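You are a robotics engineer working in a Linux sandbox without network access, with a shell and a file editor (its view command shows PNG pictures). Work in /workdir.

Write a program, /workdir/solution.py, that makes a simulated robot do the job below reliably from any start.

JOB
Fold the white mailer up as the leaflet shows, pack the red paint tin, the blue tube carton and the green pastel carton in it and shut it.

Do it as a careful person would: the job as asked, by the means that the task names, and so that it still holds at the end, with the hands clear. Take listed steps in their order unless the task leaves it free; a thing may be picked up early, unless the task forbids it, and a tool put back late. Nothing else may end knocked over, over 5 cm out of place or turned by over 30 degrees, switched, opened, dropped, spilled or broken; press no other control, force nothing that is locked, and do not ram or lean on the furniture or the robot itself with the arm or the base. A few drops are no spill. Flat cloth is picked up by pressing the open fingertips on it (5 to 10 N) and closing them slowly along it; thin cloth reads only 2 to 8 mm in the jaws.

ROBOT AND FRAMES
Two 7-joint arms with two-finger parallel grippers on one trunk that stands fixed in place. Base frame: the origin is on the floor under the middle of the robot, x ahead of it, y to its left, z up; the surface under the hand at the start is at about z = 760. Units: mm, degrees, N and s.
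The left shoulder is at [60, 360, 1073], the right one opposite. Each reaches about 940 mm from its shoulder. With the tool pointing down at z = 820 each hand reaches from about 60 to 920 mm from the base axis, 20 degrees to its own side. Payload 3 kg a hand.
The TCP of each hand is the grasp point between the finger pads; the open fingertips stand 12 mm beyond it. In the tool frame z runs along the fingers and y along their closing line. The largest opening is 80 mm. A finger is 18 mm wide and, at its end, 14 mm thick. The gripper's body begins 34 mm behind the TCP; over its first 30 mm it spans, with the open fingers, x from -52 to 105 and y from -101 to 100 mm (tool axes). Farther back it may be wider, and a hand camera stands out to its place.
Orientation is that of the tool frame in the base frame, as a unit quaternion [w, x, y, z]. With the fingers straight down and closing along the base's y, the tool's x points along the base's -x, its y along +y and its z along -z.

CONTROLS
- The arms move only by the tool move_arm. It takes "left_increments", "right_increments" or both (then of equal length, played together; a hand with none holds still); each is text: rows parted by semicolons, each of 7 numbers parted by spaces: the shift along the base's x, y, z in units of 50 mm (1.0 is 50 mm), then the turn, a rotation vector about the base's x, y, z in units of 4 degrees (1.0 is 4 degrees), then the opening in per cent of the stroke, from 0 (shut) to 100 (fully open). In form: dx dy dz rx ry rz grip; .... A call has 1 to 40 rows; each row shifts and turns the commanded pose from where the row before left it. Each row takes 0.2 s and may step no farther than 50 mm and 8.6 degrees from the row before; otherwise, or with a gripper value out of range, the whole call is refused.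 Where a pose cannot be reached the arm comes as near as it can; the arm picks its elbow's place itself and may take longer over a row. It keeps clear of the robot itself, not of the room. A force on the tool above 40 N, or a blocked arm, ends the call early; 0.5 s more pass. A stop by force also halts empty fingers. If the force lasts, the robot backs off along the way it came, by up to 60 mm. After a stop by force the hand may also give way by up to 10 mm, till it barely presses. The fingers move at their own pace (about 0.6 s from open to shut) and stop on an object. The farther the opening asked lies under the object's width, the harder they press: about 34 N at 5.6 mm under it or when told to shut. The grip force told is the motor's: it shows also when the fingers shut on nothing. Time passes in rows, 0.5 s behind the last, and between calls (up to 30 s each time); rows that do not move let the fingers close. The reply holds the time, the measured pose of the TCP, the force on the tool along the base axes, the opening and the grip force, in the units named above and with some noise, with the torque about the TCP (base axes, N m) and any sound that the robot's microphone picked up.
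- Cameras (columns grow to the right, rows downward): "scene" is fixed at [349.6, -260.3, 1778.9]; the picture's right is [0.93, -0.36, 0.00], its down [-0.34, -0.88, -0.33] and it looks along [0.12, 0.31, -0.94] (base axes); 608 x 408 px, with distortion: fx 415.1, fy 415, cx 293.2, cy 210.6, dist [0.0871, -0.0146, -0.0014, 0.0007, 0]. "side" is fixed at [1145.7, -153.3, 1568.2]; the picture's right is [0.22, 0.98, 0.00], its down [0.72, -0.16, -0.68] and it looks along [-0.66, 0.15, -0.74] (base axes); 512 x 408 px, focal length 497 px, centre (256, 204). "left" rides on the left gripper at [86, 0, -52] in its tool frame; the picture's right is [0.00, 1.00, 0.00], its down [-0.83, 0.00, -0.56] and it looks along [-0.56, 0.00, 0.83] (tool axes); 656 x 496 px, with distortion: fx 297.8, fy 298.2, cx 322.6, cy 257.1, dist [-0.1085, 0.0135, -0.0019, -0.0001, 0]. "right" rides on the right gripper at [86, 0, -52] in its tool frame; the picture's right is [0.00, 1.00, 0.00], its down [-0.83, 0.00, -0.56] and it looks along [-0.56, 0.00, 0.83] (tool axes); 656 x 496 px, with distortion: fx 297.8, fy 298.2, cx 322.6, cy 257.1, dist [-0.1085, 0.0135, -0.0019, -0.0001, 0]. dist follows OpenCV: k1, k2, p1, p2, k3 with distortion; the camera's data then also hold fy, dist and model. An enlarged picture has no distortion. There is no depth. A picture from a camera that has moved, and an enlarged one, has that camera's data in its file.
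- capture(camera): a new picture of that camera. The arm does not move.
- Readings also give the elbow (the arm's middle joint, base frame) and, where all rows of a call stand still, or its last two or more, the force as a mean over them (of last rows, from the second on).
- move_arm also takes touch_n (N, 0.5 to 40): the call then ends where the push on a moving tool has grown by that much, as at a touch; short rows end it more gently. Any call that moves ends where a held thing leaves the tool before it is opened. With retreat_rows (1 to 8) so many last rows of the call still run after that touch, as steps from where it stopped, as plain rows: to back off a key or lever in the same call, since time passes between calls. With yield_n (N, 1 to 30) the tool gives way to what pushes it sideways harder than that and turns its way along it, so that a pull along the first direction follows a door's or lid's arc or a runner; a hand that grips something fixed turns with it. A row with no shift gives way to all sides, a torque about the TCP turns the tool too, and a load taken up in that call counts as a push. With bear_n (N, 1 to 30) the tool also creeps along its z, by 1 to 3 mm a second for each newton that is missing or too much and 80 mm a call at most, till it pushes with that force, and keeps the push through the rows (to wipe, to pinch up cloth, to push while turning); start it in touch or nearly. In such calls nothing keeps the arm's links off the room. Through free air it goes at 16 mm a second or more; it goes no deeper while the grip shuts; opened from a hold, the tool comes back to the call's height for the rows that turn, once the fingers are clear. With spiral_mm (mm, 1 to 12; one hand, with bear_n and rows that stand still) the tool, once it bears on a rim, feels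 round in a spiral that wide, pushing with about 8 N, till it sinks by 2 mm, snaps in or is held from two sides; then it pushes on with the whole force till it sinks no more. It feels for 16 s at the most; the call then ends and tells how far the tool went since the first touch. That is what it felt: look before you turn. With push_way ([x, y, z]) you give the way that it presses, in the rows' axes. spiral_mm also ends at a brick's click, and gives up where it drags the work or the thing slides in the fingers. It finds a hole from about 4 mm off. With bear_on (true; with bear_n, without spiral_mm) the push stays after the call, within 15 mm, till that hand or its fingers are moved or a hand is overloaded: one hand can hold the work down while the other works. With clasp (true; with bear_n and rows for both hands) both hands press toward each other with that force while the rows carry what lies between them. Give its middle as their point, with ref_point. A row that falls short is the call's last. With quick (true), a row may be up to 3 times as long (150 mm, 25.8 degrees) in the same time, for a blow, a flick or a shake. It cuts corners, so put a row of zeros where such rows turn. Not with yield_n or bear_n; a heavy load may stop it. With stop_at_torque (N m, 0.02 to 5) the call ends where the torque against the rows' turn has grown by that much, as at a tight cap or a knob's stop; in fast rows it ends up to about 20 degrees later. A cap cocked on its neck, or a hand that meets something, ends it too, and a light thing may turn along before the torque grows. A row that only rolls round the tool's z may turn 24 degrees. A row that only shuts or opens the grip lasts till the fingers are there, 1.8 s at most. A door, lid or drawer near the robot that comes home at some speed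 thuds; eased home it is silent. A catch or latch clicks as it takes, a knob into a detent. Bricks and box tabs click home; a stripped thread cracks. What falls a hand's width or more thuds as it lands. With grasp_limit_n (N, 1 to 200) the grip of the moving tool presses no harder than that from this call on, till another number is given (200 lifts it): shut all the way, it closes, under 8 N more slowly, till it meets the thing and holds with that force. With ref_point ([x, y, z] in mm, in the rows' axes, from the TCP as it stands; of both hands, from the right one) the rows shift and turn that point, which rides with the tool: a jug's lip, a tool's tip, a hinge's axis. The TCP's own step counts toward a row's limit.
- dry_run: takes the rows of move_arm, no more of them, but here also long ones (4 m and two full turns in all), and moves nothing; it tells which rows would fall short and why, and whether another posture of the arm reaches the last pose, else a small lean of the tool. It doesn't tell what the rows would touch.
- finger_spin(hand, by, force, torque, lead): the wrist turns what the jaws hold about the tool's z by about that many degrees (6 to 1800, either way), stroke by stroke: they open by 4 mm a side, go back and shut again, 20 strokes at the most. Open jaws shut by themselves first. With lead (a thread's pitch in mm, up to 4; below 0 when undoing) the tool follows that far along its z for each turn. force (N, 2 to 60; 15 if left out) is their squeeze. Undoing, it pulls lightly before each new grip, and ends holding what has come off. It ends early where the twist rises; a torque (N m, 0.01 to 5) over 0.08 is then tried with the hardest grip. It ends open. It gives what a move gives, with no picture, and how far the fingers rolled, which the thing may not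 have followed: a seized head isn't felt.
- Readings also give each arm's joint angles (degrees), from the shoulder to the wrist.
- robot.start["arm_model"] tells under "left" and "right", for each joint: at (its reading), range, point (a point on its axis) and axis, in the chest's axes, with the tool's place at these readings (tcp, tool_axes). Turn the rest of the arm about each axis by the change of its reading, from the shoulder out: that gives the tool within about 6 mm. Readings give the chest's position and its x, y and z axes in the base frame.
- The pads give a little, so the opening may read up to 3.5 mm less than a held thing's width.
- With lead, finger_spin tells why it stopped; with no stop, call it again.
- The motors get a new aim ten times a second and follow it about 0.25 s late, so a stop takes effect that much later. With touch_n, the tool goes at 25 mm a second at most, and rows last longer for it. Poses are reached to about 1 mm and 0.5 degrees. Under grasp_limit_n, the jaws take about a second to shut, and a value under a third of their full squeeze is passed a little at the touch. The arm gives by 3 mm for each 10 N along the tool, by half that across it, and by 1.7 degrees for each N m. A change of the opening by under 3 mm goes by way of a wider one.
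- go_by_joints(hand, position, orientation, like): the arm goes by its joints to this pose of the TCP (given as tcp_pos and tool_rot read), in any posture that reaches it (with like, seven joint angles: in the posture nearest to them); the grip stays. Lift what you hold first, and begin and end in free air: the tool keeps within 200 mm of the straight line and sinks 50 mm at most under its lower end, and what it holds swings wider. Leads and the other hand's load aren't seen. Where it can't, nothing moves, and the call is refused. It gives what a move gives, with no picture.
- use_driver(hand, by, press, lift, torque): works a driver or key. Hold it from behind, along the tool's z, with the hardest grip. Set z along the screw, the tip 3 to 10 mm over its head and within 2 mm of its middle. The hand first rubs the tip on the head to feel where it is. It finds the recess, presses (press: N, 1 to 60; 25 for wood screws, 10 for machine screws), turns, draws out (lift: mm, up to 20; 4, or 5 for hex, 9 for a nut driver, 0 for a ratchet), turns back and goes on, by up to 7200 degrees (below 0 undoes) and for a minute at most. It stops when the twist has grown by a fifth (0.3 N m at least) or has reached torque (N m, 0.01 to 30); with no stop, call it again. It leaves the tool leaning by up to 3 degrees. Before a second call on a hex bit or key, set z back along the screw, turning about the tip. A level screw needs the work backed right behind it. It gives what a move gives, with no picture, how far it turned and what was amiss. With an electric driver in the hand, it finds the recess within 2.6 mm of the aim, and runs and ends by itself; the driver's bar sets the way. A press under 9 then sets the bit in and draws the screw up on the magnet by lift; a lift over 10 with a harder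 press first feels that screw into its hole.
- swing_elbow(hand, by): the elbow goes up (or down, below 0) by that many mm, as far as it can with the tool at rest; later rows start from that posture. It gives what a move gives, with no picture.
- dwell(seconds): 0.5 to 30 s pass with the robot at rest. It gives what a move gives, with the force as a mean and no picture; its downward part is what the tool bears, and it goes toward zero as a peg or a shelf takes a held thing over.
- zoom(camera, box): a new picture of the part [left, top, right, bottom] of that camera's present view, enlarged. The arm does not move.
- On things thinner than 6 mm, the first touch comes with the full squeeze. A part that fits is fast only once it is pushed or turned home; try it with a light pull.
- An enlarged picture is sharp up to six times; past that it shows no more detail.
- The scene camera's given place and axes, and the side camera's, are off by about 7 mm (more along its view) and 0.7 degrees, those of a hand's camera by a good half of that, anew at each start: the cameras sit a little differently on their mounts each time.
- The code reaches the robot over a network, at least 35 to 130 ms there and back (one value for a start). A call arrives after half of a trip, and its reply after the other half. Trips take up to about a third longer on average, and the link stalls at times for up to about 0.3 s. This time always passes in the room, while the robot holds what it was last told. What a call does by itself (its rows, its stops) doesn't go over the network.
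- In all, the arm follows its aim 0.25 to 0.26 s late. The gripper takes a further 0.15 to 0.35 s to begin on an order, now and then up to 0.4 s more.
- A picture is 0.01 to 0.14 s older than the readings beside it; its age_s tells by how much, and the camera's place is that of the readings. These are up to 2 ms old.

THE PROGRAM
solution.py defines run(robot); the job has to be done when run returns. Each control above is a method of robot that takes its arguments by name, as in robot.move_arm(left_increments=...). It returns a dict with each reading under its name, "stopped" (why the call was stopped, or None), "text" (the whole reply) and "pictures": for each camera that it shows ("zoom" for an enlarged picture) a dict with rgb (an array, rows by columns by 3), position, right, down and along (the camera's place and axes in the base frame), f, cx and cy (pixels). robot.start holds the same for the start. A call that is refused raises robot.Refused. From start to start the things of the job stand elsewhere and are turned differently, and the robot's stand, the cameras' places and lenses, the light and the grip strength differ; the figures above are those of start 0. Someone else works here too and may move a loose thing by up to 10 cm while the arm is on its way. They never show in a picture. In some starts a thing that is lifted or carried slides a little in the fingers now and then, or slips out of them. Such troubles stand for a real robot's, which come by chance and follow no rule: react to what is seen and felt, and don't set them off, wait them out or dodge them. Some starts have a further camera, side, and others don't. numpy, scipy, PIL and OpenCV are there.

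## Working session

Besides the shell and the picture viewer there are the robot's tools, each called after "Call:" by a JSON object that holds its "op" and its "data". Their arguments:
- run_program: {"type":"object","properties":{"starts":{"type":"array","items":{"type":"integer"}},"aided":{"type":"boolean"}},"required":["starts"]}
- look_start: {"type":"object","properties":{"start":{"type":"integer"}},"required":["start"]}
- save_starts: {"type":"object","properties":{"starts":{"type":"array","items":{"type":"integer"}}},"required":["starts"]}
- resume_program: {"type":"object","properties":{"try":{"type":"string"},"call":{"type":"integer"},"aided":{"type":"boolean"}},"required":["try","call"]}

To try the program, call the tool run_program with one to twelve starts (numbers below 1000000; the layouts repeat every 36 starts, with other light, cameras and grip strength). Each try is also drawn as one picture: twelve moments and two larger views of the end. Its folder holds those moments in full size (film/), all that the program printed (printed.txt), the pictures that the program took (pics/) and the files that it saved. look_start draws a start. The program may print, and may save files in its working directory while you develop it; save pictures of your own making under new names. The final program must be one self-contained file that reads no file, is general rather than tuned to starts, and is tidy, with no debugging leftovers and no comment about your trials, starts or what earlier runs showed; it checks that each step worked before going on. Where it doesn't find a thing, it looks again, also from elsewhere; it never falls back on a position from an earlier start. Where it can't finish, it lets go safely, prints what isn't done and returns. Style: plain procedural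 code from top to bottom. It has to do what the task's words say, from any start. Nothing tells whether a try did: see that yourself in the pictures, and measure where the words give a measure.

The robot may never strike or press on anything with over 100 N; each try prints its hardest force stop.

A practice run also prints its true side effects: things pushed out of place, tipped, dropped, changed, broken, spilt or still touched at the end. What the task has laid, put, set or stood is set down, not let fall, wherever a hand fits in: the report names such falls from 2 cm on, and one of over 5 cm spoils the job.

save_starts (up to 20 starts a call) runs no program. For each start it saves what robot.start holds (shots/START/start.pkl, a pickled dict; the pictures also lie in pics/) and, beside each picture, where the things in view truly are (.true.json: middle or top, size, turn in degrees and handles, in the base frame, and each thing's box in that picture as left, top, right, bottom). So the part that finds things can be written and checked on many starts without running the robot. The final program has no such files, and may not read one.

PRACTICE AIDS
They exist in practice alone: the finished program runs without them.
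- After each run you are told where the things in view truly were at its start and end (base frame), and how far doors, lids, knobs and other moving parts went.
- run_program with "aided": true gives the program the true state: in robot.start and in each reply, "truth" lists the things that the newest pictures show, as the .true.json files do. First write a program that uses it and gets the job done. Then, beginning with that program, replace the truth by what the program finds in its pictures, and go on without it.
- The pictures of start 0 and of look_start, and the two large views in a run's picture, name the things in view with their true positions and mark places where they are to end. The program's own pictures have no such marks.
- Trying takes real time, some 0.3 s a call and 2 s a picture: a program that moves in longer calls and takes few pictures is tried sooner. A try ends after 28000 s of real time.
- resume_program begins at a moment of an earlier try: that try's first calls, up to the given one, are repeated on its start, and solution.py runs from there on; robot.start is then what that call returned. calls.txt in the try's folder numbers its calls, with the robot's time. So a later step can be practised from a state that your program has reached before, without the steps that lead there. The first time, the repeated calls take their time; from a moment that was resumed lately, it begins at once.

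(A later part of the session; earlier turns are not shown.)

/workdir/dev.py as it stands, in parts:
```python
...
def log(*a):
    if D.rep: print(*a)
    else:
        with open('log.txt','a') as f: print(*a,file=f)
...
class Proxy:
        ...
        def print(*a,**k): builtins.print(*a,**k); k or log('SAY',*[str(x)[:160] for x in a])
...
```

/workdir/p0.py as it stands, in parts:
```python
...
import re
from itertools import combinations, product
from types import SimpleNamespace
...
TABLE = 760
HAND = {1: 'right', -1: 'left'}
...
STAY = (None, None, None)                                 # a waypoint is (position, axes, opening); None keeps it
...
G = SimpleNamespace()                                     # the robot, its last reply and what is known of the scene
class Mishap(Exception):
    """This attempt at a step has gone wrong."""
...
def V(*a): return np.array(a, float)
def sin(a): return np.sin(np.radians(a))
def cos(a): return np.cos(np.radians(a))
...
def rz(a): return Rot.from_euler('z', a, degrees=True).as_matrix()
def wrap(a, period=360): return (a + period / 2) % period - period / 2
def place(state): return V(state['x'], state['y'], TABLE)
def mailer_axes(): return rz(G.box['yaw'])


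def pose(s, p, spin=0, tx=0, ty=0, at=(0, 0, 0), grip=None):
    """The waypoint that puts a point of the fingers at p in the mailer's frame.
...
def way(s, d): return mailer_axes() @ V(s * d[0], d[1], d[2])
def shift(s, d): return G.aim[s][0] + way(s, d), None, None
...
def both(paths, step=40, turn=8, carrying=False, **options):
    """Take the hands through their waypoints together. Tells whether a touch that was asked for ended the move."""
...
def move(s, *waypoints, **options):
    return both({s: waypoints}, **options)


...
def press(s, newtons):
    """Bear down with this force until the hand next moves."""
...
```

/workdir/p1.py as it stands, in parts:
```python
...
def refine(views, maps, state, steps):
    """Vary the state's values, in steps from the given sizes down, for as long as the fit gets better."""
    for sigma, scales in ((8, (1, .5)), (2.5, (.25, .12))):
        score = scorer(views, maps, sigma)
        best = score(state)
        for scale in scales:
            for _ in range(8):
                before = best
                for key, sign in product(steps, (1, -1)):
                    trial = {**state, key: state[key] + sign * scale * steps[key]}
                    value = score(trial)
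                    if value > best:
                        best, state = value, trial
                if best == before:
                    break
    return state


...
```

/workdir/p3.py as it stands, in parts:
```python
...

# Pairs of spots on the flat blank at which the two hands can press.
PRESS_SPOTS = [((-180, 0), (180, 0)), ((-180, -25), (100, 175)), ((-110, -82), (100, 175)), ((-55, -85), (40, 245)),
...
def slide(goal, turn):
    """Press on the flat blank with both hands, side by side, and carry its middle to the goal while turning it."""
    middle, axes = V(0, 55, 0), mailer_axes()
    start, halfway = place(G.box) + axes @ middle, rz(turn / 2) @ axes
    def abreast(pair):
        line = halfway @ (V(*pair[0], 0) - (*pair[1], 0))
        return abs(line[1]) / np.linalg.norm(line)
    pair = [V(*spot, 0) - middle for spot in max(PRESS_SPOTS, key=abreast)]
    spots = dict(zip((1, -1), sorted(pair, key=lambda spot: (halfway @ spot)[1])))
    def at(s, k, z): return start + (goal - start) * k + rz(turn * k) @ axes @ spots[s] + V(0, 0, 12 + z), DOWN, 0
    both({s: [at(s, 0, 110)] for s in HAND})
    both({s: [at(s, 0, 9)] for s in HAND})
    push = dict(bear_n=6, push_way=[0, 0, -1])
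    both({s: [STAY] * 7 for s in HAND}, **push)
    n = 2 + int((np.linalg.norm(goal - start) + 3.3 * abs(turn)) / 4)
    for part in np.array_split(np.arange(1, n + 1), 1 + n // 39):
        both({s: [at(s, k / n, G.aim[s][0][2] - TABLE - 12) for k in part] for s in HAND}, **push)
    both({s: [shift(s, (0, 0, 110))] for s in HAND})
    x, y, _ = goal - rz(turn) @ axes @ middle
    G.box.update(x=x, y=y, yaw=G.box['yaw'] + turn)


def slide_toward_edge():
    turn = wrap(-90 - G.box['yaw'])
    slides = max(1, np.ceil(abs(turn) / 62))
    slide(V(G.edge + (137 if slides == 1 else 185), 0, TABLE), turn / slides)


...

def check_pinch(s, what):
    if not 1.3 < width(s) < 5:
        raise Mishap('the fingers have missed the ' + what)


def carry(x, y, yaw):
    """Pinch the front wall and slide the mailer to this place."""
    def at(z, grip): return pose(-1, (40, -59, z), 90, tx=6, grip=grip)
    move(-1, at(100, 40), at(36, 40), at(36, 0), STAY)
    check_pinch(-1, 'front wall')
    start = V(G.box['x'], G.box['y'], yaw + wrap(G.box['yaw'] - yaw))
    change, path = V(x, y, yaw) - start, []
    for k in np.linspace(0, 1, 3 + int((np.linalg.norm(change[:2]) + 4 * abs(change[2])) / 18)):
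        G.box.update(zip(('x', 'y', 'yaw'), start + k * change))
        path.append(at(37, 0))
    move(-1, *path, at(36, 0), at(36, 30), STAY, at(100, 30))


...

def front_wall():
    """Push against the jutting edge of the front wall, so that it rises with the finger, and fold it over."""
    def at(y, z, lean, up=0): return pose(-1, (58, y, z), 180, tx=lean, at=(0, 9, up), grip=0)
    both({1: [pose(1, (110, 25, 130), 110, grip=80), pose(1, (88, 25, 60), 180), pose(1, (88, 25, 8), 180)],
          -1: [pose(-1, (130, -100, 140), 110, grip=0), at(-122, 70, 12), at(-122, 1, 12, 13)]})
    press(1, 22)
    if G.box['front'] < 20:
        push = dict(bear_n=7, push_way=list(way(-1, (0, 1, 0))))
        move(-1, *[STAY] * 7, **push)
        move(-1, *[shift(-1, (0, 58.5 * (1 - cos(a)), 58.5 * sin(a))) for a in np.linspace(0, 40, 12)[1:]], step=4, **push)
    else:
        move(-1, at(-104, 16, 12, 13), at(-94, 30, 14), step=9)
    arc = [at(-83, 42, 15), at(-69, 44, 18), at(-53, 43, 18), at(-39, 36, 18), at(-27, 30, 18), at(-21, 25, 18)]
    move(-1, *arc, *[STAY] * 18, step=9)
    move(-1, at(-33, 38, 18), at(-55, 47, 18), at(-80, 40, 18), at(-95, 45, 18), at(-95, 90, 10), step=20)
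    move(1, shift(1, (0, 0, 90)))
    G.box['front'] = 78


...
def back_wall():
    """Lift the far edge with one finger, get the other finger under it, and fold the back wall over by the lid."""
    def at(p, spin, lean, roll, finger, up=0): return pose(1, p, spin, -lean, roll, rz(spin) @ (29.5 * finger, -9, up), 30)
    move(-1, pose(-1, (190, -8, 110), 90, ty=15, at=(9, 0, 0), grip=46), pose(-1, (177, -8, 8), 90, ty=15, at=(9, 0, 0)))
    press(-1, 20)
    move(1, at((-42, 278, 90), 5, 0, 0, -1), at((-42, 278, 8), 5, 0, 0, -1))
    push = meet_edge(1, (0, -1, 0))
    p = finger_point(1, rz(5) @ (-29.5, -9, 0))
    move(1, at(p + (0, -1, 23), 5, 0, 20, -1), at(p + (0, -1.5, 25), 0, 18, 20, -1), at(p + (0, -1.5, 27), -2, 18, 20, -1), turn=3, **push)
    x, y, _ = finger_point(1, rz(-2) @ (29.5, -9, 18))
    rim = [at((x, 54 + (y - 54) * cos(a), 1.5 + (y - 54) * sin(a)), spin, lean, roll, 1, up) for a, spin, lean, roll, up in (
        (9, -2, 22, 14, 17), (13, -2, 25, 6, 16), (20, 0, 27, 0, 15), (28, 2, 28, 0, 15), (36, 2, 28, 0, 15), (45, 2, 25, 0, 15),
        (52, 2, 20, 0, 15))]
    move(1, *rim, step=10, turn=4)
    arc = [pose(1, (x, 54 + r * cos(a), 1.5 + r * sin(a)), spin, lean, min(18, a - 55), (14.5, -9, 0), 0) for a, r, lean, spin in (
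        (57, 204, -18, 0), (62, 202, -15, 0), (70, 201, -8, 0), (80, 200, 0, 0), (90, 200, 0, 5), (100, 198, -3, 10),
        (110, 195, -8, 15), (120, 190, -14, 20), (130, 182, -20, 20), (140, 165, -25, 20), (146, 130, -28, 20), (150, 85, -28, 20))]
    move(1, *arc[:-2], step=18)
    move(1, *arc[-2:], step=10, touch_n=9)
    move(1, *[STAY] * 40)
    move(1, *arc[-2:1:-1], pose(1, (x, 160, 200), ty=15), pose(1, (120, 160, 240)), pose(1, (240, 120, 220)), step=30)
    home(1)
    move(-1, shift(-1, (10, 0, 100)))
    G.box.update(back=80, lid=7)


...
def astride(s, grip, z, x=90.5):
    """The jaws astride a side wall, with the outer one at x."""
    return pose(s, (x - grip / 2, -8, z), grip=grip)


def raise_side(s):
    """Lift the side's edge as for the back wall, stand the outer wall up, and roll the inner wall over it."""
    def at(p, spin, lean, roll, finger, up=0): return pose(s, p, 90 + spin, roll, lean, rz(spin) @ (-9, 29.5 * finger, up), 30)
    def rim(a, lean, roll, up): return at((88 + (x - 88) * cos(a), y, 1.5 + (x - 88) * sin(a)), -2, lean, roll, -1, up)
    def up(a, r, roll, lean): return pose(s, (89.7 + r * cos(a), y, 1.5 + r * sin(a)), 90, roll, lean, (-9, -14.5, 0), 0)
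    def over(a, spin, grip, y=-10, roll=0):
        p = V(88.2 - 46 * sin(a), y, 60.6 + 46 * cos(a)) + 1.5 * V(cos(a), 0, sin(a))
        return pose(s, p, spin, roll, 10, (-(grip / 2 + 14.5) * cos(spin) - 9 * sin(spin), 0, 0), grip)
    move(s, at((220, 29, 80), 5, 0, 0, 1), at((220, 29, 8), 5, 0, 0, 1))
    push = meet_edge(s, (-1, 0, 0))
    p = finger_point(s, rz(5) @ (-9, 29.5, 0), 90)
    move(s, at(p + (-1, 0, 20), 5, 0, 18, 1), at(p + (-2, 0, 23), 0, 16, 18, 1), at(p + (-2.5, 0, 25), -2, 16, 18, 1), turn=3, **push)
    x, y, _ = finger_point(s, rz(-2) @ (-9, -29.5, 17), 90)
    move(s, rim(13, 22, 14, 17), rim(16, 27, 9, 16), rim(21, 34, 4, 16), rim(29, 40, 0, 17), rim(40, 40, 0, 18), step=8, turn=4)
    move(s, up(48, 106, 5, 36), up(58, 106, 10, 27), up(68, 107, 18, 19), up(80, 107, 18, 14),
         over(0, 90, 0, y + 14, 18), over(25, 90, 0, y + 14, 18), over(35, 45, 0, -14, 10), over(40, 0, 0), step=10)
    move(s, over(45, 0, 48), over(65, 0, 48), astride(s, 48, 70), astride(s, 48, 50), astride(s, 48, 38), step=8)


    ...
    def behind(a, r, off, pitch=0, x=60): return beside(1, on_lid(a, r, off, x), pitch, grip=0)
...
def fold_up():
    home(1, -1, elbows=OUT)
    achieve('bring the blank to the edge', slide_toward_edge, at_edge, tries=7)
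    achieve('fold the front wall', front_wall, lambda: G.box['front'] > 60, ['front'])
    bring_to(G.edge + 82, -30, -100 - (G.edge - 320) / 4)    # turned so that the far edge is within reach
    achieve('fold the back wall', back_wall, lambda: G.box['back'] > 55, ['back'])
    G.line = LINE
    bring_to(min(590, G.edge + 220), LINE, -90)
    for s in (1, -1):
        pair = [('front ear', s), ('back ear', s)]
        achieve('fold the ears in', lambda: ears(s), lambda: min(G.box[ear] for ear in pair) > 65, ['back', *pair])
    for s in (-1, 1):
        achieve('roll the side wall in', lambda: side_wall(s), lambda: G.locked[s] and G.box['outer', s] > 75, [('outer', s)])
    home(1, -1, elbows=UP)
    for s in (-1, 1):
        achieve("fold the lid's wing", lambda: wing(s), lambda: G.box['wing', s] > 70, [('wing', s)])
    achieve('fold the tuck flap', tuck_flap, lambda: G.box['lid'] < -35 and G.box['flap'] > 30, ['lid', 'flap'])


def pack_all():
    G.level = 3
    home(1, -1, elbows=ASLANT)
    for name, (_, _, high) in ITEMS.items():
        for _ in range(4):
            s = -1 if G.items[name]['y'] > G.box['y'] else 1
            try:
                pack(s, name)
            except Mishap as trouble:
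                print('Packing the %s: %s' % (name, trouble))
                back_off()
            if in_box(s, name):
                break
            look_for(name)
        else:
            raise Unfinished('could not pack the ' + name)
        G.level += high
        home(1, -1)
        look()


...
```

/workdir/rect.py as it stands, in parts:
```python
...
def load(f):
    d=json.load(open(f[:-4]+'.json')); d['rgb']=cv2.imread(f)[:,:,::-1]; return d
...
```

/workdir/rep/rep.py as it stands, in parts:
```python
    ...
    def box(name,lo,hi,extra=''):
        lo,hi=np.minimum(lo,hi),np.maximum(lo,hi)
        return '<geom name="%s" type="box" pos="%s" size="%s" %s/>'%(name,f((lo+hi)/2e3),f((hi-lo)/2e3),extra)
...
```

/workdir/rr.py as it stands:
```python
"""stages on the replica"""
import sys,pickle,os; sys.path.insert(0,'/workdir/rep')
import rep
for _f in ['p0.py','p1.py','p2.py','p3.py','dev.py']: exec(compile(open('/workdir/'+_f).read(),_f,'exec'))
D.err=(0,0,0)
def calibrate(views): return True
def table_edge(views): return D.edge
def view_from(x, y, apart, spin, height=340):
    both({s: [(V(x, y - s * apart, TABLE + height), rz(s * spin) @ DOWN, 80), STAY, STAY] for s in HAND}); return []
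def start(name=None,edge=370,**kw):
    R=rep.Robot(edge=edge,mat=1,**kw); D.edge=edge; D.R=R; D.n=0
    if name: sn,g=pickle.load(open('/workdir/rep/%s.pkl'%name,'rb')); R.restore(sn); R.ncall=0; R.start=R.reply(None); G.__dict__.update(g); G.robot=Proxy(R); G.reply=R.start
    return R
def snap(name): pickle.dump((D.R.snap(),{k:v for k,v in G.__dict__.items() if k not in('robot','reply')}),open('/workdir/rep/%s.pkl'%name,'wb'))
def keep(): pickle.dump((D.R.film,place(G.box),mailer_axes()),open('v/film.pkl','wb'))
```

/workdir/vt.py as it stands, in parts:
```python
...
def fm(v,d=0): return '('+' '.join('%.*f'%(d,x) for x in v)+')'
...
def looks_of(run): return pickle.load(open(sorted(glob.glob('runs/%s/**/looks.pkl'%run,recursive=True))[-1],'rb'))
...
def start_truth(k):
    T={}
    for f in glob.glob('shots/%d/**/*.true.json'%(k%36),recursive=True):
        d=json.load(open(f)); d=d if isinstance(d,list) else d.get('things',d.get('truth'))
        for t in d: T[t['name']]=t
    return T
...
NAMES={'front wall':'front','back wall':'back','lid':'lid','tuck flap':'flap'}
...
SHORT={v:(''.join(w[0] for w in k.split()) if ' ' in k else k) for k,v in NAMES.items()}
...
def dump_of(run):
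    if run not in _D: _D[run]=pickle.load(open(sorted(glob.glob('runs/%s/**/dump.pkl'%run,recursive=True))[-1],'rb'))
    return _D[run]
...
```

```bash
cd /workdir && python3 - <<'E'
from vt import *
for run in ['034_start1','034_start6','034_start28','035_start3','035_start6','035_start22','035_start28']:
    D=dump_of(run); o=[]
    ds=[d for d in D if d['tag']=='back_wall' and 1 in d['hands']]
    for d in ds[3:]:
        T={SHORT[NAMES[t['name'][13:]]]:round(t['now']) for t in d.get('truth',[]) if t['name'][13:] in NAMES}
        R=Rot.from_quat(np.roll(d['right_tool_rot'],-1)).as_matrix()
        o.append('%d b%s l%s e%s %s F%s'%(d['n'],T.get('bw','-'),T.get('lid','-'),T.get('rbe',T.get('lbe','-')),fm(d['R'].T@(d['right_tcp_pos']+12*R[:,2]-d['c'])),fm(d['R'].T@V(*d['right_wrist_force']))))
    print(run[2:],' | '.join(o))
E
```

```text
4_start1 139 b144 l17 e-17 (8 -10 49) F(-0 -8 14) | 140 b145 l15 e-21 (8 -9 48) F(-2 -6 11) | 141 b86 l8 e-8 (240 121 221) F(-0 -1 -0)
4_start6 118 b144 l17 e-17 (7 -13 48) F(-1 -6 15) | 119 b146 l15 e-22 (7 -13 47) F(-0 -6 12) | 120 b86 l9 e-9 (239 120 220) F(0 -0 1)
4_start28 171 b141 l21 e-8 (3 -15 55) F(-5 -0 8)
5_start3 143 b135 l9 e0 (7 -64 106) F(0 -0 1) | 144 b141 l12 e-10 (7 -19 56) F(0 4 2) | 145 b142 l12 e-12 (8 -20 55) F(-1 3 1) | 146 b83 l4 e-1 (241 118 220) F(0 -0 -1)
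5_start6 123 b- l9 e0 (8 -64 107) F(-0 1 1) | 124 b140 l14 e-8 (8 -26 60) F(-1 3 3) | 125 b141 l14 e-9 (8 -26 60) F(-1 3 2) | 126 b83 l5 e-1 (239 120 220) F(1 1 -0)
5_start22 137 b133 l10 e0 (8 -62 107) F(-0 0 0) | 138 b140 l14 e-8 (8 -23 57) F(-1 2 2) | 139 b141 l14 e-9 (8 -23 57) F(0 2 3) | 140 b83 l5 e-1 (240 119 220) F(0 -1 -0)
5_start28 178 b134 l8 e0 (7 -65 108) F(1 1 1) | 179 b141 l9 e-9 (10 -17 56) F(-1 4 2) | 180 b141 l9 e-11 (10 -18 56) F(-1 3 3) | 181 b83 l1 e-1 (240 121 220) F(0 -0 -0)
```

```bash
cd /workdir && python3 - <<'E'
from vt import *
for run in ['035_start13','035_start28','035_start3']:
    print(run,[ (L['n'],fm([L['res']['x'],L['res']['y'],L['res']['yaw']])) for L in looks_of(run) if L['kind']=='mailer' and L['res'] and not L['res']['front']], looks_of(run)[0]['edge'])
D=dump_of('035_start13')
for d in D:
    if d['tag']=='slide' and (d['n']<100 or 130<d['n']<180) and (d['kw'].get('bear_n') or d['stopped']):
        print(d['n'],*['%s F%s'%(fm(d[h+'_tcp_pos']),fm(d[h+'_wrist_force'])) for h in('right','left')])
E
python3 dv.py 035_start16 83 90 fw,lfe,rfe p; python3 dv.py 035_start3 100 108 fw,lfe,rfe p
```

```text
035_start13 [(16, '(730 -18 100)'), (75, '(721 44 142)'), (93, '(661 52 179)'), (111, '(599 41 201)'), (129, '(566 38 210)'), (146, '(498 10 238)'), (171, '(497 33 241)'), (193, '(494 46 241)')] 470
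035_start28 [(16, '(596 13 47)'), (63, '(569 -46 9)'), (81, '(518 -42 -16)'), (99, '(479 -32 -32)'), (117, '(463 -3 -84)'), (133, '(452 -2 -89)')] 372
035_start3 [(16, '(640 136 167)'), (63, '(561 70 197)'), (81, '(523 36 215)'), (98, '(505 4 267)')] 420
62 (575 -146 775) F(-1 0 4) (724 164 776) F(-2 1 6)
63 (634 -166 775) F(-3 -2 6) (615 177 775) F(3 1 8)
64 (699 -150 775) F(-1 -1 5) (521 145 775) F(1 4 6)
79 (602 -174 775) F(-0 -1 6) (729 146 777) F(-2 1 6)
80 (655 -194 775) F(-6 -0 7) (657 150 777) F(3 -1 6)
81 (710 -187 776) F(-2 -1 5) (589 136 775) F(2 1 5)
97 (614 -192 776) F(-2 -3 7) (720 134 776) F(-2 0 6)
98 (690 -194 776) F(-6 -2 7) (657 148 775) F(3 -2 7)
99 (759 -164 776) F(-4 -3 7) (596 140 775) F(3 2 6)
133 (567 -163 775) F(-0 -1 4) (707 150 776) F(-3 2 5)
134 (656 -151 775) F(-6 -2 8) (619 191 775) F(2 -2 7)
135 (726 -100 775) F(-4 -3 6) (527 181 775) F(3 1 6)
150 (401 -143 771) F(1 0 2) (594 161 775) F(-2 1 7)
151 (461 -165 765) F(-35 4 10) (573 178 775) F(1 -1 4)
152 (461 -165 765) F(-1 -0 3) (573 178 776) F(0 1 1)
175 (406 -124 770) F(0 0 2) (584 191 775) F(-1 1 5)
176 (461 -152 763) F(-4 -0 4) (571 193 775) F(-0 0 3)
83front_wall: 1 1 -0 r(87 25 8) F(0 0 0) w80.0 l(57 -127 -14) F(0 0 0) w0.0
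84press: 1 1 -0 r(88 25 3) F(2 -1 5) w80.0
85press: 1 1 -0 r(88 25 3) F(7 -4 22) w80.0
86front_wall: 1 1 -0 l(57 -118 -14) F(2 -6 1) w0.0
87front_wall: 38 1 -0 l(57 -105 23) F(0 -3 -2) w0.0
88front_wall: 53 1 -0 l(58 -76 43) F(0 -1 1) w1.6 STOPn row 7 (left hand): the force on the tool passed its limit at 40 
89back_off: 52 1 -0 l(58 -76 43) F(1 -1 0) w17.7
90back_off: 32 1 -0 l(58 -97 109) F(0 0 -1) w17.8
100front_wall: 1 0 1 r(92 23 8) F(1 0 0) w79.9 l(60 -128 -12) F(0 0 -1) w0.0
101press: 1 0 1 r(92 23 3) F(1 -1 4) w79.9
102press: 1 0 1 r(92 23 3) F(6 -5 23) w79.9
103front_wall: 0 0 1 l(61 -118 -13) F(2 -5 0) w0.0
104front_wall: 38 0 1 l(61 -105 24) F(0 -3 -2) w0.0
105front_wall: 139 -9 -9 l(57 -32 25) F(0 -7 5) w0.0
106front_wall: 78 -0 -0 l(58 -103 87) F(0 0 1) w0.0
107front_wall: 78 -0 -0 r(92 24 86) F(1 0 0) w79.9
108home: - -0 -0 r(251 50 187) F(0 0 0) w79.9 l(247 21 186) F(-1 0 1) w0.0
```

```bash
cd /workdir && python3 - <<'E'
from vt import *
for run,ns in (('035_start16',(83,86,87,88,110,111,133,134)),('035_start3',(103,104,105)),('034_start1',())):
    D=dump_of(run)
    if not ns: ns=[d['n'] for d in D if d['tag']=='front_wall'][1:4]
    for d in D:
        if d['n'] in ns:
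            R=Rot.from_quat(np.roll(d['left_tool_rot'],-1)).as_matrix(); m=[t for t in d.get('truth',[]) if t['name']=='white mailer']
            print(run[4:],d['n'],fm(d['left_tcp_pos']),'z',fm(R[:,2],2),'j',fm(d['left_joint angles']),'el',fm(d['left_elbow']),'R',fm(d['right_tcp_pos']),fm(d['right_wrist_force']),m and fm(m[0]['centre']),d['t'])
print([d['text'] for d in dump_of('035_start16') if d['n']==88][0][:700])
E
```

```text
start16 83 (279 46 758) z (0.21 0.02 -0.98) j (-18 45 61 149 -99 46 -50) el (324 372 1268) R (442 -88 780) (-0 -0 0) (411 -3 762) 146.7
start16 86 (288 48 758) z (0.21 0.02 -0.98) j (-19 45 61 149 -98 45 -51) el (323 374 1264) R (443 -88 775) (-1 -4 21) (412 -3 761) 151.4
start16 87 (301 48 795) z (0.21 0.02 -0.98) j (-25 40 68 150 -90 43 -58) el (298 384 1300) R (444 -88 775) (1 -4 20) (414 -2 762) 154.2
start16 88 (329 50 814) z (0.31 0.01 -0.95) j (-28 35 70 150 -92 43 -57) el (277 387 1317) R (444 -87 776) (1 1 2) (428 -3 763) 156.2
start16 110 (304 55 759) z (0.21 -0.01 -0.98) j (-22 45 60 149 -100 43 -58) el (318 388 1270) R (455 -94 775) (-3 -5 22) (431 -6 761) 195.9
start16 111 (308 55 767) z (0.17 -0.01 -0.99) j (-24 44 61 148 -96 42 -61) el (317 395 1272) R (455 -94 775) (-3 -3 7) (432 -6 761) 197.3
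start16 133 (304 56 759) z (0.21 -0.00 -0.98) j (-26 50 63 149 -102 49 -59) el (332 409 1246) R (456 -93 775) (-3 -6 20) (432 -5 761) 237.0
start16 134 (309 55 766) z (0.18 -0.01 -0.98) j (-27 50 64 149 -99 48 -62) el (332 414 1250) R (456 -93 775) (-0 -0 3) (432 -5 761) 238.5
start3 103 (388 71 759) z (0.20 -0.02 -0.98) j (-29 50 59 142 -99 43 -73) el (329 426 1246) R (523 -89 775) (-3 -5 22) (506 4 761) 174.4
start3 104 (401 70 796) z (0.20 -0.01 -0.98) j (-33 45 65 143 -91 43 -79) el (310 434 1274) R (524 -89 775) (-0 -4 21) (507 5 762) 177.2
start3 105 (473 63 796) z (0.31 -0.02 -0.95) j (-30 47 61 134 -96 43 -80) el (320 427 1260) R (524 -89 775) (-0 -3 21) (508 5 761) 183.7
start1 101 (286 56 759) z (0.21 0.01 -0.98) j (-26 52 65 151 -102 51 -54) el (337 408 1242) R (436 -81 775) (-1 -5 22) (408 3 761) 158.9
start1 102 (298 55 795) z (0.20 0.00 -0.98) j (-32 47 72 152 -95 50 -60) el (312 425 1268) R (436 -81 775) (0 -4 21) (409 3 762) 161.7
start1 103 (371 59 794) z (0.31 0.01 -0.95) j (-32 46 68 146 -100 50 -63) el (313 426 1269) R (436 -80 775) (1 -4 22) (410 4 761) 168.3
t: 156.2
left_tcp_pos: [328.8, 50.5, 814.3]
left_tool_rot: [-0.002, 0.987, 0.028, 0.155]
left_wrist_force: [-1.4, 0.1, 0.8]
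left_torque: [0.05, 0.04, 0.02]
left_gripper_width: 1.6
left_finger_force: 0.1
left_joint angles: [-27.9, 35.0, 70.4, 150.3, -92.2, 43.1, -56.7]
left_elbow: [276.9, 386.9, 1317.2]
right_tcp_pos: [444.1, -87.4, 776.3]
right_tool_rot: [-0.001, 1.0, 0.024, 0.004]
right_wrist_force: [0.7, 0.7, 1.6]
right_torque: [-0.11, 0.05, -0.04]
right_gripper_width: 79.9
right_finger_force: 0.0
right_joint angles: [-39.3, 60.2, 66.6, 134.3, -82.4, 53.4, -96.4]
right_elbow: [332.0, -487.5, 1202.5]
left joints allow a turn about the tool's z of: [150.0, -170.0]
chest position: [0.1, -0.2,
```

```bash
cd /workdir
sed -n 1,135p rep/rep.py | cut -c1-260; python3 - <<'E'
import pickle,glob,json
L=pickle.load(open('lay.pkl','rb'))
print(L[3].keys())
from vt import *
for k in range(36):
    t=start_truth(k)['white mailer']; print(k,L[k]['edge'],fm([t['centre'][0]-L[k]['edge'],t['centre'][1],t['yaw']]),end=' | ')
E
```

```text
"""Home-made stand-in for the robot + mailer (dev only), built from measured geometry."""
import mujoco, numpy as np, cv2, pickle, copy
from scipy.spatial.transform import Rotation as Rot
from scipy.spatial import ConvexHull
from arm import Arm, gap
def rect(x0,x1,y0,y1): return [(x0,y0),(x1,y0),(x1,y1),(x0,y1)]
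def mir(ps,sx=1,sy=1): return [[(x*sx,y*sy) for x,y in p] for p in ps]
EAR=[[(85,59),(100,57.5),(130.5,57.3),(134.3,61),(134.3,94.5),(109.5,109),(85,110.5)]]
WING=[[(77,115.5),(85,116.5),(102,126),(115,141),(127,160),(127,193),(77,210.5)]]
TUCK=[[(-72.8,217.5),(72.8,217.5),(72.8,248.5),(69.9,259.5),(61.8,267.6),(50.8,270.5),(-50.8,270.5),(-61.8,267.6),(-69.9,259.5),(-72.8,248.5)]]
FS=[rect(83.7,88.2,-54,54),rect(79.3,83.7,-17,17),rect(79.3,83.7,39.5,54),rect(79.3,83.7,-54,-39.5)]
# name: parent, pivot, axis, crease length, polys
P={'floor':(None,(0,0),None,0,[rect(-79.3,79.3,-54,54)]+FS+mir(FS,-1)),
 'front wall':('floor',(0,-54),(-1,0,0),170,[rect(-85,-10,-112.5,-54),rect(10,85,-112.5,-54),rect(-10,10,-103,-54)]),
 'back wall':('floor',(0,54),(1,0,0),170,[rect(-85,85,54,113)]),
 'lid':('back wall',(0,113),(1,0,0),155,[rect(-77,77,113,217.5)]),
 'tuck flap':('lid',(0,217.5),(1,0,0),146,TUCK)}
for s,n in((1,'right'),(-1,'left')):
    ax=(0,-s,0)
    P[n+' front ear']=('front wall',(85*s,-84),ax,53,mir(EAR,s,-1))
    P[n+' back ear']=('back wall',(85*s,84),ax,53,mir(EAR,s))
    P[n+' lid wing']=('lid',(77*s,163),ax,95,mir(WING,s))
    P[n+' outer wall']=('floor',(88.2*s,0),ax,108,mir([rect(88.2,147.3,-55.3,55.3)],s))
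    P[n+' wall top']=(n+' outer wall',(147.3*s,0),ax,102,mir([rect(147.3,154.2,-51,51)],s))
    P[n+' inner wall']=(n+' wall top',(154.2*s,0),ax,96,mir([rect(154.2,210.3,-48,48)],s))
ITEMS={'red paint tin':((110,44,18),.09,'.8 .1 .1 1'),'blue tube carton':((82,42,17),.04,'.1 .2 .8 1'),'green pastel carton':((52,40,17),.025,'.1 .6 .2 1')}
def f(v): return ' '.join('%.6f'%x for x in np.ravel(v))
def build(mu_f=.48,mu_c=.45,mu_t=.3,rev=-120,edge=471,mat=0):
    meshes=[]
    def mesh(v):
        meshes.append('<mesh name="m%d" vertex="%s"/>'%(len(meshes),f(np.array(v)/1e3))); return 'm%d'%(len(meshes)-1)
    def box(name,lo,hi,extra=''):
        lo,hi=np.minimum(lo,hi),np.maximum(lo,hi)
        return '<geom name="%s" type="box" pos="%s" size="%s" %s/>'%(name,f((lo+hi)/2e3),f((hi-lo)/2e3),extra)
    CARD='density="170" friction="%f .005 .0001" rgba=".95 .95 .9 1"'%mu_c
    def panel(n):
        par,pv,ax,ln,polys=P[n]; o=np.array(pv,float)
        if par is None: s='<body name="floor" pos="0 0 .7615"><joint type="free" armature="1e-4"/>'
        else: s='<body name="%s" pos="%s 0"><joint name="%s" axis="%s" range="%f 180" armature="3e-5" damping=".003" frictionloss="%f" stiffness="1" solreflimit=".004 1" solimplimit=".99 .999 .001"/>'%(n,f((o-P[par][1])/1e3),n,f(ax),rev,ln*5e-5)
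        for i,p in enumerate(polys):
            p=np.array(p,float)-o
            if len(p)==4: s+=box('%s#%d'%(n,i),[*p.min(0),-1.5],[*p.max(0),1.5],CARD)
            else: s+='<geom name="%s#%d" type="mesh" mesh="%s" %s/>'%(n,i,mesh([(*q,z) for q in p for z in(-1.5,1.5)]),CARD)
        if 'inner' in n:
            sg=np.sign(pv[0])
            for k in(1,-1):
                s+='<body name="%s tab%d"><joint name="%s tab%d" type="slide" axis="%d 0 0" range="-.003 0" stiffness="1500" springref=".0005" damping="3" armature=".01"/>'%(n,k,n,k,sg)
                s+=box('%s tab%d#0'%(n,k),[52*sg,18.5*k,-1.4],[58.8*sg,38*k,1.4],CARD)+'</body>'
        return s+''.join(panel(c) for c in P if P[c][0]==n)+'</body>'
    def hand(h):
        e='priority="2" friction="%f .005 .0001" rgba="%s" mass="%f"'
        s='<body name="%s" gravcomp="1"><freejoint/><inertial pos="0 0 0" mass="2" diaginertia=".01 .01 .01"/>'%h
        s+=box(h+':body',[-20,-100,-110],[20,100,-34],e%(.5,'.7 .75 .8 1',0))+box(h+':block',[-52,-17,-80],[-20,17,-44],e%(.5,'.2 .2 .2 1',0))
        s+=box(h+':cam',[80,-13,-80],[112,13,-48],e%(.5,'.2 .2 .2 1',0))
        s+='<geom name="%s:bar" type="capsule" fromto=".02 0 -.094 .095 0 -.072" size=".007" %s/>'%(h,e%(.5,'.2 .2 .2 1',0))
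        s+='<geom name="%s:wrist" type="mesh" mesh="%s" %s/>'%(h,mesh([(46*np.cos(a),46*np.sin(a),z) for a in np.arange(12)*np.pi/6 for z in(-105,-285)]),e%(.5,'.7 .75 .8 1',0))
        for k,nm in((1,'P'),(-1,'N')):
            s+='<body name="%s%s" gravcomp="1"><joint name="%s%s" type="slide" axis="0 %d 0" range="0 .04" solreflimit=".004 1" solimplimit=".99 .999 .001" damping="60" armature=".3"/><inertial pos="0 0 0" mass=".02" diaginertia="1e-5 1e-5 1e-5"/>'%(h,nm,h,nm,
            s+=box('%s:pad%s'%(h,nm),[-9,.3*k,-5],[9,14.5*k,12],e%(mu_f,'.35 .3 .3 1',0))+box('%s:padf%s'%(h,nm),[-8,0,-5],[8,3*k,11],e%(.9,'.35 .3 .3 1',0))
            s+='<geom name="%s:fin%s" type="mesh" mesh="%s" %s/>'%(h,nm,mesh([(x*w,y*k,z) for x in(1,-1) for w,y,z in((9,.5,-5),(9,14.5,-5),(10,26,-21),(10.5,26,-34),(10.5,2,-34))]),e%(.5,'.45 .45 .45 1',0))
            s+='</body>'
        return s+'</body>'
    body=panel('floor')+hand('left')+hand('right')
    for n,(sz,m,c) in ITEMS.items():
        body+='<body name="%s"><freejoint/><geom name="%s#0" type="box" size="%s" mass="%f" friction=".4 .005 .0001" rgba="%s"/></body>'%(n,n,f(np.array(sz)/2e3),m,c)
    tb=box('table',[edge,-700,730],[edge+800,700,760],'priority="1" friction="%f .005 .0001" rgba=".8 .7 .5 1"'%mu_t)
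    if mat: tb+=box('mat',[edge+295,-450,750],[edge+700,450,762],'priority="1" friction="%f .005 .0001" rgba=".3 .5 .3 1"'%mu_t)
    eq=''.join('<joint joint1="%sP" joint2="%sN" solref=".004 1"/>'%(h,h) for h in('left','right'))
    act=''.join('<position joint="%s%s" kp="12000" forcerange="-34 34"/>'%(h,k) for h in('left','right') for k in 'PN')
    ex=''.join('<exclude body1="%sP" body2="%sN"/>'%(h,h) for h in('left','right'))
    return mujoco.MjModel.from_xml_string('''<mujoco><option timestep=".002" integrator="implicitfast" cone="elliptic" impratio="10" noslip_iterations="3" iterations="40" tolerance="1e-7"/>
    <default><geom solref=".004 1" solimp=".99 .999 .0005"/></default><asset>%s</asset><worldbody>
    %s%s</worldbody><contact>%s</contact><equality>%s</equality><actuator>%s</actuator></mujoco>'''%(''.join(meshes),tb,body,ex,eq,act))
def short(n): return ''.join(w[0] for w in n.split()) if ' ' in n else n
class Refused(Exception): pass
HN=('left','right')
class Robot:
    Refused=Refused
    def __init__(s,c=(560,0),yaw=-90,items=((560,380,0),(560,-330,0),(560,-420,0)),**kw):
        s.m=m=build(**kw); s.d=d=mujoco.MjData(m)
        s.J=[n for n in P if n!='floor']; s.jid=np.array([m.joint(n).id for n in s.J]); s.qa=m.jnt_qposadr[s.jid]
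        s.ln=np.array([P[n][3] for n in s.J],float); s.mx=np.zeros(len(s.J)); s.rest=np.zeros(len(s.J))
        def put(b,p,q):
            a=m.jnt_qposadr[m.body(b).jntadr[0]]; d.qpos[a:a+7]=[*(np.array(p)/1e3),*q]
        yq=lambda a:[np.cos(np.radians(a)/2),0,0,np.sin(np.radians(a)/2)]
        put('floor',(*c,761.5+2*kw.get('mat',0)),yq(yaw))
        for n,it in zip(ITEMS,items): put(n,(it[0],it[1],760+ITEMS[n][0][2]/2),yq(it[2]))
        s.H={}; s.path={h:[] for h in HN}; s.A={h:Arm(h) for h in HN}
        for i,(h,p) in enumerate((('left',(537,256,1081)),('right',(551,-193,1064)))):
            put(h,p,(0,0,1,0)); b=m.body(h)
            for k in 'PN': d.qpos[m.joint(h+k).qposadr]=.04
            s.H[h]=dict(b=b.id,qa=m.jnt_qposadr[b.jntadr[0]],va=b.dofadr[0],p=np.array(p)/1e3,q=np.array([0,0,1.,0]),ap=np.array(p)/1e3,aq=np.array([0,0,1.,0]),g=100.,ag=100.,F=np.zeros(3),T=np.zeros(3),bear=None,i=i,lim=34.)
        s.gn=[m.geom(i).name for i in range(m.ngeom)]
        s.film=[]; s.touch={}; s.ncall=0; s.crease(); mujoco.mj_forward(m,d); s.start=s.reply(None)
    def snap(s): return copy.deepcopy((s.d.qpos.copy(),s.d.time,s.H,s.mx,s.rest,s.ncall))
    def restore(s,st):
        q,s.d.time,s.H,s.mx,s.rest,s.ncall=copy.deepcopy(st); s.d.qpos[:]=q; s.d.qvel[:]=0; s.crease(); mujoco.mj_forward(s.m,s.d); s.start=s.reply(None)
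    def crease(s):
        q=np.degrees(s.d.qpos[s.qa]); mx=np.maximum(s.mx,q); old=s.rest.copy()
        R=lambda a:np.sign(a)*np.interp(np.abs(a),[0,14,22,50,96,114,128,139,144,180],[0,0,4.5,21,53,65,74,81,85,110])
        mx=np.maximum(mx,-q); s.mx=mx; a=np.maximum(mx,14); el=a-R(a); k=np.interp(a,[14,35,90,180],[1.38,1.35,.85,.8])/el*s.ln
        g=np.sign(q)*(np.abs(q)>.9*np.minimum(mx,180)); s.rest+=g*np.maximum(g*(R(q)-s.rest),0)*.006
        s.rest=np.clip(s.rest,q-el*1.15,q+el*.9)
        for sd in('left','right'):
            i=[s.J.index(sd+n) for n in(' outer wall',' wall top',' inner wall')]
            if s.mx[i[0]]>900: s.rest[i]=old[i]+np.clip(90-old[i],-.1,.1); k[i]=100
            elif abs(q[i[0]]-90)<6 and q[i[1]]>72 and abs(q[i].sum()-270)<3: s.mx[i]=999; k[i]=100; s.rest[i]=q[i]; s.heard='click, click'
        s.m.jnt_stiffness[s.jid]=k*1e-3*57.3; s.m.qpos_spring[s.qa]=np.radians(s.rest)
    def tick(s):
        """20 ms"""
        m,d=s.m,s.d; s.crease(); e=np.zeros(3); qi=np.zeros(4); qe=np.zeros(4); Hs=list(s.H.values())
        for H in Hs:
            if H['bear']:
                n,w=H['bear']; w=d.xmat[H['b']].reshape(3,3)[:,2] if w is None else w
                H['p']=H['p']+w*(12 if -H['F']@w<.15 else np.clip(1.5*(n+H['F']@w),-10,8))*1e-3*.02
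            H['ag']+=np.clip(H['g']-H['ag'],-3.3,3.3) 
            d.ctrl[2*H['i']:2*H['i']+2]=H['ag']*.0004-(.004 if H['ag']<.5 else 0)
            m.actuator_forcerange[2*H['i']:2*H['i']+2]=(-H['lim'],34)
        for k in range(5):
            for H in Hs:
                H['ap']+=(H['p']-H['ap'])*.033; mujoco.mju_subQuat(e,H['q'],H['aq']); mujoco.mju_quatIntegrate(H['aq'],e,.033)
                a,v=H['qa'],H['va']; R=d.xmat[H['b']].reshape(3,3); z=R[:,2]; dp=H['ap']-d.qpos[a:a+3]
                Fs=6700*dp-3400*z*(z@dp); mujoco.mju_subQuat(e,H['aq'],d.qpos[a+3:a+7])
                d.qfrc_applied[v:v+3]=Fs-150*d.qvel[v:v+3]; d.qfrc_applied[v+3:v+6]=33.8*e-.8*d.qvel[v+3:v+6]
                H['F']=H['F']*.9+.1*d.qfrc_constraint[v:v+3]; H['T']=H['T']*.9+.1*(R@d.qfrc_constraint[v+3:v+6])
            mujoco.mj_step(m,d,2)
    def contacts(s):
        o={}; fo=np.zeros(6)
        for i in range(s.d.ncon):
            c=s.d.contact[i]; a,b=s.gn[c.geom1],s.gn[c.geom2]
            if ':' not in a: a,b=b,a
            if ':' not in a: continue
            mujoco.mj_contactForce(s.m,s.d,i,fo); k=a[0]+a[a.index(':'):]+'>'+short(b.split('#')[0]); o[k]=o.get(k,0)+fo[0]
        return o
    def note(s):
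dict_keys(['red paint tin', 'blue tube carton', 'green pastel carton', 'white mailer', 'edge'])
0 370 (143 66 -82) | 1 320 (132 85 -53) | 2 370 (158 -17 -121) | 3 420 (219 137 167) | 4 420 (143 79 -106) | 5 470 (164 -23 -56) | 6 320 (256 -128 -113) | 7 470 (137 -37 -64) | 8 320 (328 -182 -30) | 9 420 (118 44 -95) | 10 370 (156 62 -95) | 11 370 (194 -32 -100) | 12 370 (139 77 153) | 13 470 (260 -18 100) | 14 370 (137 -26 -88) | 15 420 (207 -79 64) | 16 320 (226 57 -31) | 17 470 (116 66 -69) | 18 420 (176 -25 -41) | 19 470 (123 100 -58) | 20 370 (193 165 -43) | 21 470 (160 137 -82) | 22 420 (121 84 -102) | 23 470 (141 88 -71) | 24 420 (157 -24 -82) | 25 370 (115 31 -126) | 26 420 (189 6 -151) | 27 420 (165 0 -82) | 28 370 (225 13 47) | 29 370 (125 -130 -73) | 30 470 (131 30 -75) | 31 470 (245 22 130) | 32 470 (122 98 -57) | 33 320 (128 -141 -79) | 34 470 (139 -60 -65) | 35 370 (130 -18 -144) | 
```

```bash
cd /workdir
python3 dv.py 035_start6 386 392 btc p; python3 dv.py 035_start6 417 421 btc p;  python3 dv.py 035_start6 449 453 btc p; python3 dv.py 035_start6 480 486 btc p; python3 - <<'E'
from vt import *
for d in dump_of('035_start6'):
    if d['n'] in(389,390,391,419,420,452,482,483,484): print(d['n'],d['right_finger_force'],d.get('heard'),d['kw'],d['t'])
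E
```

```text
386sight: (501 -27 8)-87/0
387pick: (501 -27 8)-87/0 r(501 -28 27) F(-1 0 0) w57.4
388pick: (501 -27 8)-87/0 r(502 -28 6) F(0 1 0) w57.4
389pick: (502 -27 9)-87/0 r(502 -28 6) F(0 0 -1) w41.1
390pick: (503 -27 31)-87/0 r(503 -28 29) F(1 1 -2) w41.1
391pack: (162 -50 8)1/0 r(49 -61 85) F(-1 0 0) w0.0 STOPn row 21 (right hand): the held thing left the tool; the commanded
392back_off: (162 -50 8)1/0 l(249 -61 188) F(-1 0 -1) w79.9
417pick: (162 -50 8)1/0 r(161 -51 7) F(0 1 0) w58.0
418pick: (162 -52 9)1/0 r(161 -51 7) F(0 0 0) w41.1
419pick: (162 -52 32)1/0 r(161 -51 30) F(0 0 -1) w41.1
420pack: (207 -56 8)-0/0 r(161 -60 84) F(0 1 0) w0.2 STOPn row 8 (right hand): the held thing left the tool; the commanded 
421back_off: (207 -56 8)-0/0 l(248 -61 188) F(0 0 -1) w79.9
449pick: (207 -56 8)-0/0 r(207 -59 8) F(-1 0 -1) w58.1
450pick: (207 -59 8)-0/0 r(207 -59 8) F(0 1 0) w41.1
451pick: (208 -58 30)-0/0 r(208 -59 29) F(0 0 0) w41.1
452pack: (135 -64 8)1/0 r(50 -61 85) F(-1 0 0) w0.0 STOPn row 11 (right hand): the held thing left the tool; the commanded
453back_off: (135 -64 8)1/0 l(248 -61 188) F(0 -1 0) w79.9
480pick: (135 -67 32)1/0 r(135 -66 30) F(0 -1 0) w41.3
481pack: (0 6 52)-0/12 r(0 7 50) F(0 -1 -1) w41.3
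482pack: (0 8 35)-0/12 r(0 8 33) F(0 0 0) w41.3
483pack: (0 8 29)-1/0 r(0 -41 130) F(1 0 0) w47.0
484in_box: (0 8 29)-1/0 r(0 -20 170) F(0 0 0) w80.0
485in_box: (0 8 29)-1/0
486home: (0 8 29)-1/0 r(251 -38 188) F(-1 -1 0) w80.0 l(248 -60 188) F(0 0 1) w79.9
389 35.3 None {} 752.4
390 34.7 None {} 753.4
391 24.9 None {} 758.0
419 35.1 None {} 800.1
420 17.6 None {} 802.0
452 27.0 None {} 849.1
482 35.2 None {'touch_n': 4} 897.3
483 0.1 None {} 899.9
484 0.0 None {} 902.4
```

```bash
cd /workdir && cp p3.py p3_035.py && python3 - <<'E'
s=open('p3.py').read()
def rep(a,b):
    global s
    assert s.count(a)==1,a
    s=s.replace(a,b)
old=s[s.index("# Pairs of spots"):s.index("    def at(s, k, z): return start")]
rep(old,'''# Where a hand can press on the flat blank, from its middle.
MIDDLE = V(0, 55, 0)
SPOTS = [V(s * x, y, 0) - MIDDLE for s in HAND for x, y in ((185, -25), (185, 25), (108, -80), (50, -88), (100, 175), (40, 245))]
MAT = 290    # a cutting mat begins this far behind the table's edge, and card catches on it when pushed up against it


def slide(goal, turn):
    """Press on the flat blank with both hands, side by side, and carry its middle to the goal while turning it."""
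    axes = mailer_axes()
    start = place(G.box) + axes @ MIDDLE
    def margin(pair):
        ends = [[middle + rz(angle) @ axes @ spot for spot in pair] for middle, angle in ((start, 0), (goal, turn))]
        return min(min(left[1] - right[1] - 240, 3 * (min(left[0], right[0]) - G.edge - 22)) for right, left in ends)
    while max(map(margin, permutations(SPOTS, 2))) < 0 and abs(turn) > 5:
        turn *= .9
    spots = dict(zip((1, -1), max(permutations(SPOTS, 2), key=margin)))
''')
rep("goal - rz(turn) @ axes @ middle","goal - rz(turn) @ axes @ MIDDLE")
old=s[s.index("def slide_toward_edge"):s.index("def check_pinch")]
rep(old,'''def berth():
    """The x for the floor's middle. If the flap doesn't lie on the mat already, the blank has to keep short of it."""
    flap = max((place(G.box) + mailer_axes() @ V(x, 268, 0))[0] for x in (-60, 60))
    return G.edge + (82 if flap > G.edge + MAT + 15 and abs(wrap(G.box['yaw'] + 90)) < 70 else 3)


def slide_toward_edge():
    goal = V(berth() + MIDDLE[1], 0, TABLE)
    off_the_mat_first = berth() < G.edge + 40 and (place(G.box) + mailer_axes() @ MIDDLE)[0] > goal[0] + 30
    slide(goal, 0 if off_the_mat_first else np.clip(wrap(-90 - G.box['yaw']), -65, 65))


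def at_edge():
    """Whether the blank lies square, with its front wall jutting out over the table's edge."""
    return abs(wrap(G.box['yaw'] + 90)) < 4 and abs(G.box['x'] - berth()) < 8 and abs(G.box['y']) < 60


''')
rep("""    check_pinch(-1, 'front wall')
    start =""","""    check_pinch(-1, 'front wall')
    if G.box['x'] < G.edge + 25:    # tip it over the table's edge, so that the flap passes over the mat's
        move(-1, shift(-1, (0, 0, -6)), shift(-1, (0, 32, -3)), step=6)
        G.box['x'] += 32
    start =""")
old=s[s.index("def front_wall"):s.index("    move(-1, at(-33, 38, 18)")]
rep(old,'''def front_wall():
    """Push against the jutting edge of the front wall, so that it rises with the finger, and fold it over."""
    def at(y, z, lean, up=0): return pose(-1, (58, y, z), 180, tx=lean, at=(0, 9, up), grip=0)
    def rim(a, off=0, up=0): return at(-54 - 59 * cos(a) - off, 1 + 58 * sin(a) + up, 12 + a / 14, 13.5)
    angle = G.box['front']
    both({1: [pose(1, (110, 32, 130), 110, grip=80), pose(1, (88, 32, 60), 180), pose(1, (88, 32, 8), 180)],
          -1: [pose(-1, (130, -100, 140), 110, grip=0), rim(angle, 9, 70), rim(angle, 9)]})
    press(1, 22)
    if angle < 25:
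        push = dict(bear_n=7, push_way=list(way(-1, (0, 1, 0))))
        move(-1, *[STAY] * 7, **push)
        move(-1, *[shift(-1, (0, 58.5 * (cos(angle) - cos(a)), 58.5 * (sin(a) - sin(angle))))
                   for a in np.linspace(angle, 40, 12)[1:]], step=4, **push)
    if move(-1, *[rim(a) for a in (32, 40, 48, 56, 65, 74) if a > (angle if angle > 25 else 40)], at(-53, 43, 18), step=9, touch_n=14):
        raise Mishap('the front wall has caught on the finger')
    move(-1, at(-39, 36, 18), at(-27, 30, 18), at(-21, 25, 18), *[STAY] * 18, step=9)
''')
rep("(140, 165, -25, 20), (146, 130, -28, 20), (150, 85, -28, 20))]","(139, 160, -25, 20), (141, 110, -28, 20), (142, 52, -28, 20))]")
rep("""    move(1, *arc[:-2], step=18)
    move(1, *arc[-2:], step=10, touch_n=9)
    move(1, *[STAY] * 40)
    move(1, *arc[-2:1:-1],""","""    move(1, *arc, step=18)
    move(1, behind(152, 52, -28, 20), *[STAY] * 39, step=10)
    move(1, *arc[:1:-1],""")
rep("""    move(-1, pose(-1, (190, -8, 110)""","""    def behind(a, r, lean, spin): return pose(1, (x, 54 + r * cos(a), 1.5 + r * sin(a)), spin, lean, min(18, a - 55), (14.5, -9, 0), 0)
    move(-1, pose(-1, (190, -8, 110)""")
rep("arc = [pose(1, (x, 54 + r * cos(a), 1.5 + r * sin(a)), spin, lean, min(18, a - 55), (14.5, -9, 0), 0) for a, r, lean, spin in (","arc = [behind(*point) for point in (")
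rep("G.box.update(back=80, lid=7)","G.box.update(back=87, lid=5)")
rep("""    raise_side(s)
    G.locked""","""    if G.box['outer', s] < 25:
        raise_side(s)
    else:
        move(s, astride(s, 76, 110, 190), *[astride(s, *point) for point in (
            (76, 105, 140), (76, 44, 138), (72, 50, 107), (66, 54), (48, 54), (48, 38))], step=12)
    G.locked""")
rep("        for _ in range(4):\n            s = -1 if","        for _ in range(8):\n            s = -1 if")
rep("at_edge, tries=7)","at_edge, tries=10)")
open('p3.py','w').write(s)
E
sed -i 's/from itertools import combinations, product/from itertools import combinations, permutations, product/' p0.py
sed -i "s/edge+295,-450,750/edge+288,-450,750/" rep/rep.py
cat > c1.py <<'E'
exec(open('rr.py').read())
LAY=pickle.load(open('lay.pkl','rb'))
import glob,json
def first(k):
    for f in glob.glob('/workdir/shots/%d/**/*.true.json'%k,recursive=True):
        d=json.load(open(f)); d=d if isinstance(d,list) else d.get('things',d.get('truth'))
        for t in d:
            if t['name']=='white mailer': return t['centre'][:2],t['yaw']
def clear_room(): pass
class Done(Exception): pass
_bt=bring_to
def bring_to(x,y,yaw):
    if yaw==-90: raise Done
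    _bt(x,y,yaw)
_look2=look
def look(*u):
    _look2(*u); log('  at',fm([G.box['x']-G.edge,G.box['y'],wrap(G.box['yaw'])]))
for k in map(int,sys.argv[1:]):
    c,yaw=first(k); log('== layout',k); G.__dict__.clear()
    R=start(edge=LAY[k]['edge'],c=c,yaw=yaw,items=((560,480,30),(560,-430,0),(560,-520,0)),mu_t=float(os.environ.get('MU',.36)))
    try: run(R)
    except Done: snap('bw%d'%k)
E
(timeout 570 python3 c1.py 13 28 12 > v/a.log 2>&1 &  timeout 570 python3 c1.py 3 15 31 > v/b.log 2>&1; wait); ./wr v/a.log | tr '\n' ' ' | cut -c1-2500; echo; ./wr v/b.log | tr '\n' ' '| cut -c1-2500
```

```text
  at (123 8 100)   at (99 49 139)   at (67 55 162)   at (20 60 -153)   at (-7 34 -112)   at (-10 8 -97)   at (-3 2 -92)   at (-1 2 -93)   at (78 -32 -137)   at (74 -29 -139) == layout 28   at (106 -34 47)   at (71 -53 21)   at (46 -61 -1)   at (-0 -45 -52)   at (-14 -14 -78)   at (-7 -4 -86)   at (-1 -1 -89)   at (1 -1 -89)   at (80 -29 -112)   at (75 -28 -114) == layout 12   at (90 52 154)   at (55 64 180)   at (4 47 -129)   at (-15 14 -102)   at (-7 4 -94)   at (-1 1 -92)   at (0 1 -92)   at (84 -23 -109)   at (79 -22 -110) STATE fw=81 bw=82 carry l:finP>fw:43; front_wall l:lim>j4:5 

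  at (88 60 168)   at (36 65 -151)   at (-13 26 -108)   at (-10 6 -96)   at (-3 2 -92)   at (-1 2 -93)   at (86 -27 -116)   at (81 -29 -124)   at (77 -27 -126) == layout 15   at (114 -28 64)   at (99 -51 41)   at (69 -56 19)   at (13 -62 -21)   at (-12 -33 -68)   at (-10 -7 -84)   at (-3 -2 -88)   at (-1 -2 -88)   at (81 -28 -125)   at (77 -25 -126) == layout 31   at (108 35 131)   at (71 54 160)   at (17 63 -159)   at (-11 34 -112)   at (-12 8 -97)   at (-4 2 -92)   at (-2 2 -93)   at (78 -32 -137)   at (74 -29 -139) STATE fw=81 bw=82 lfe=-3 front_wall r:padN>floor:36 
```

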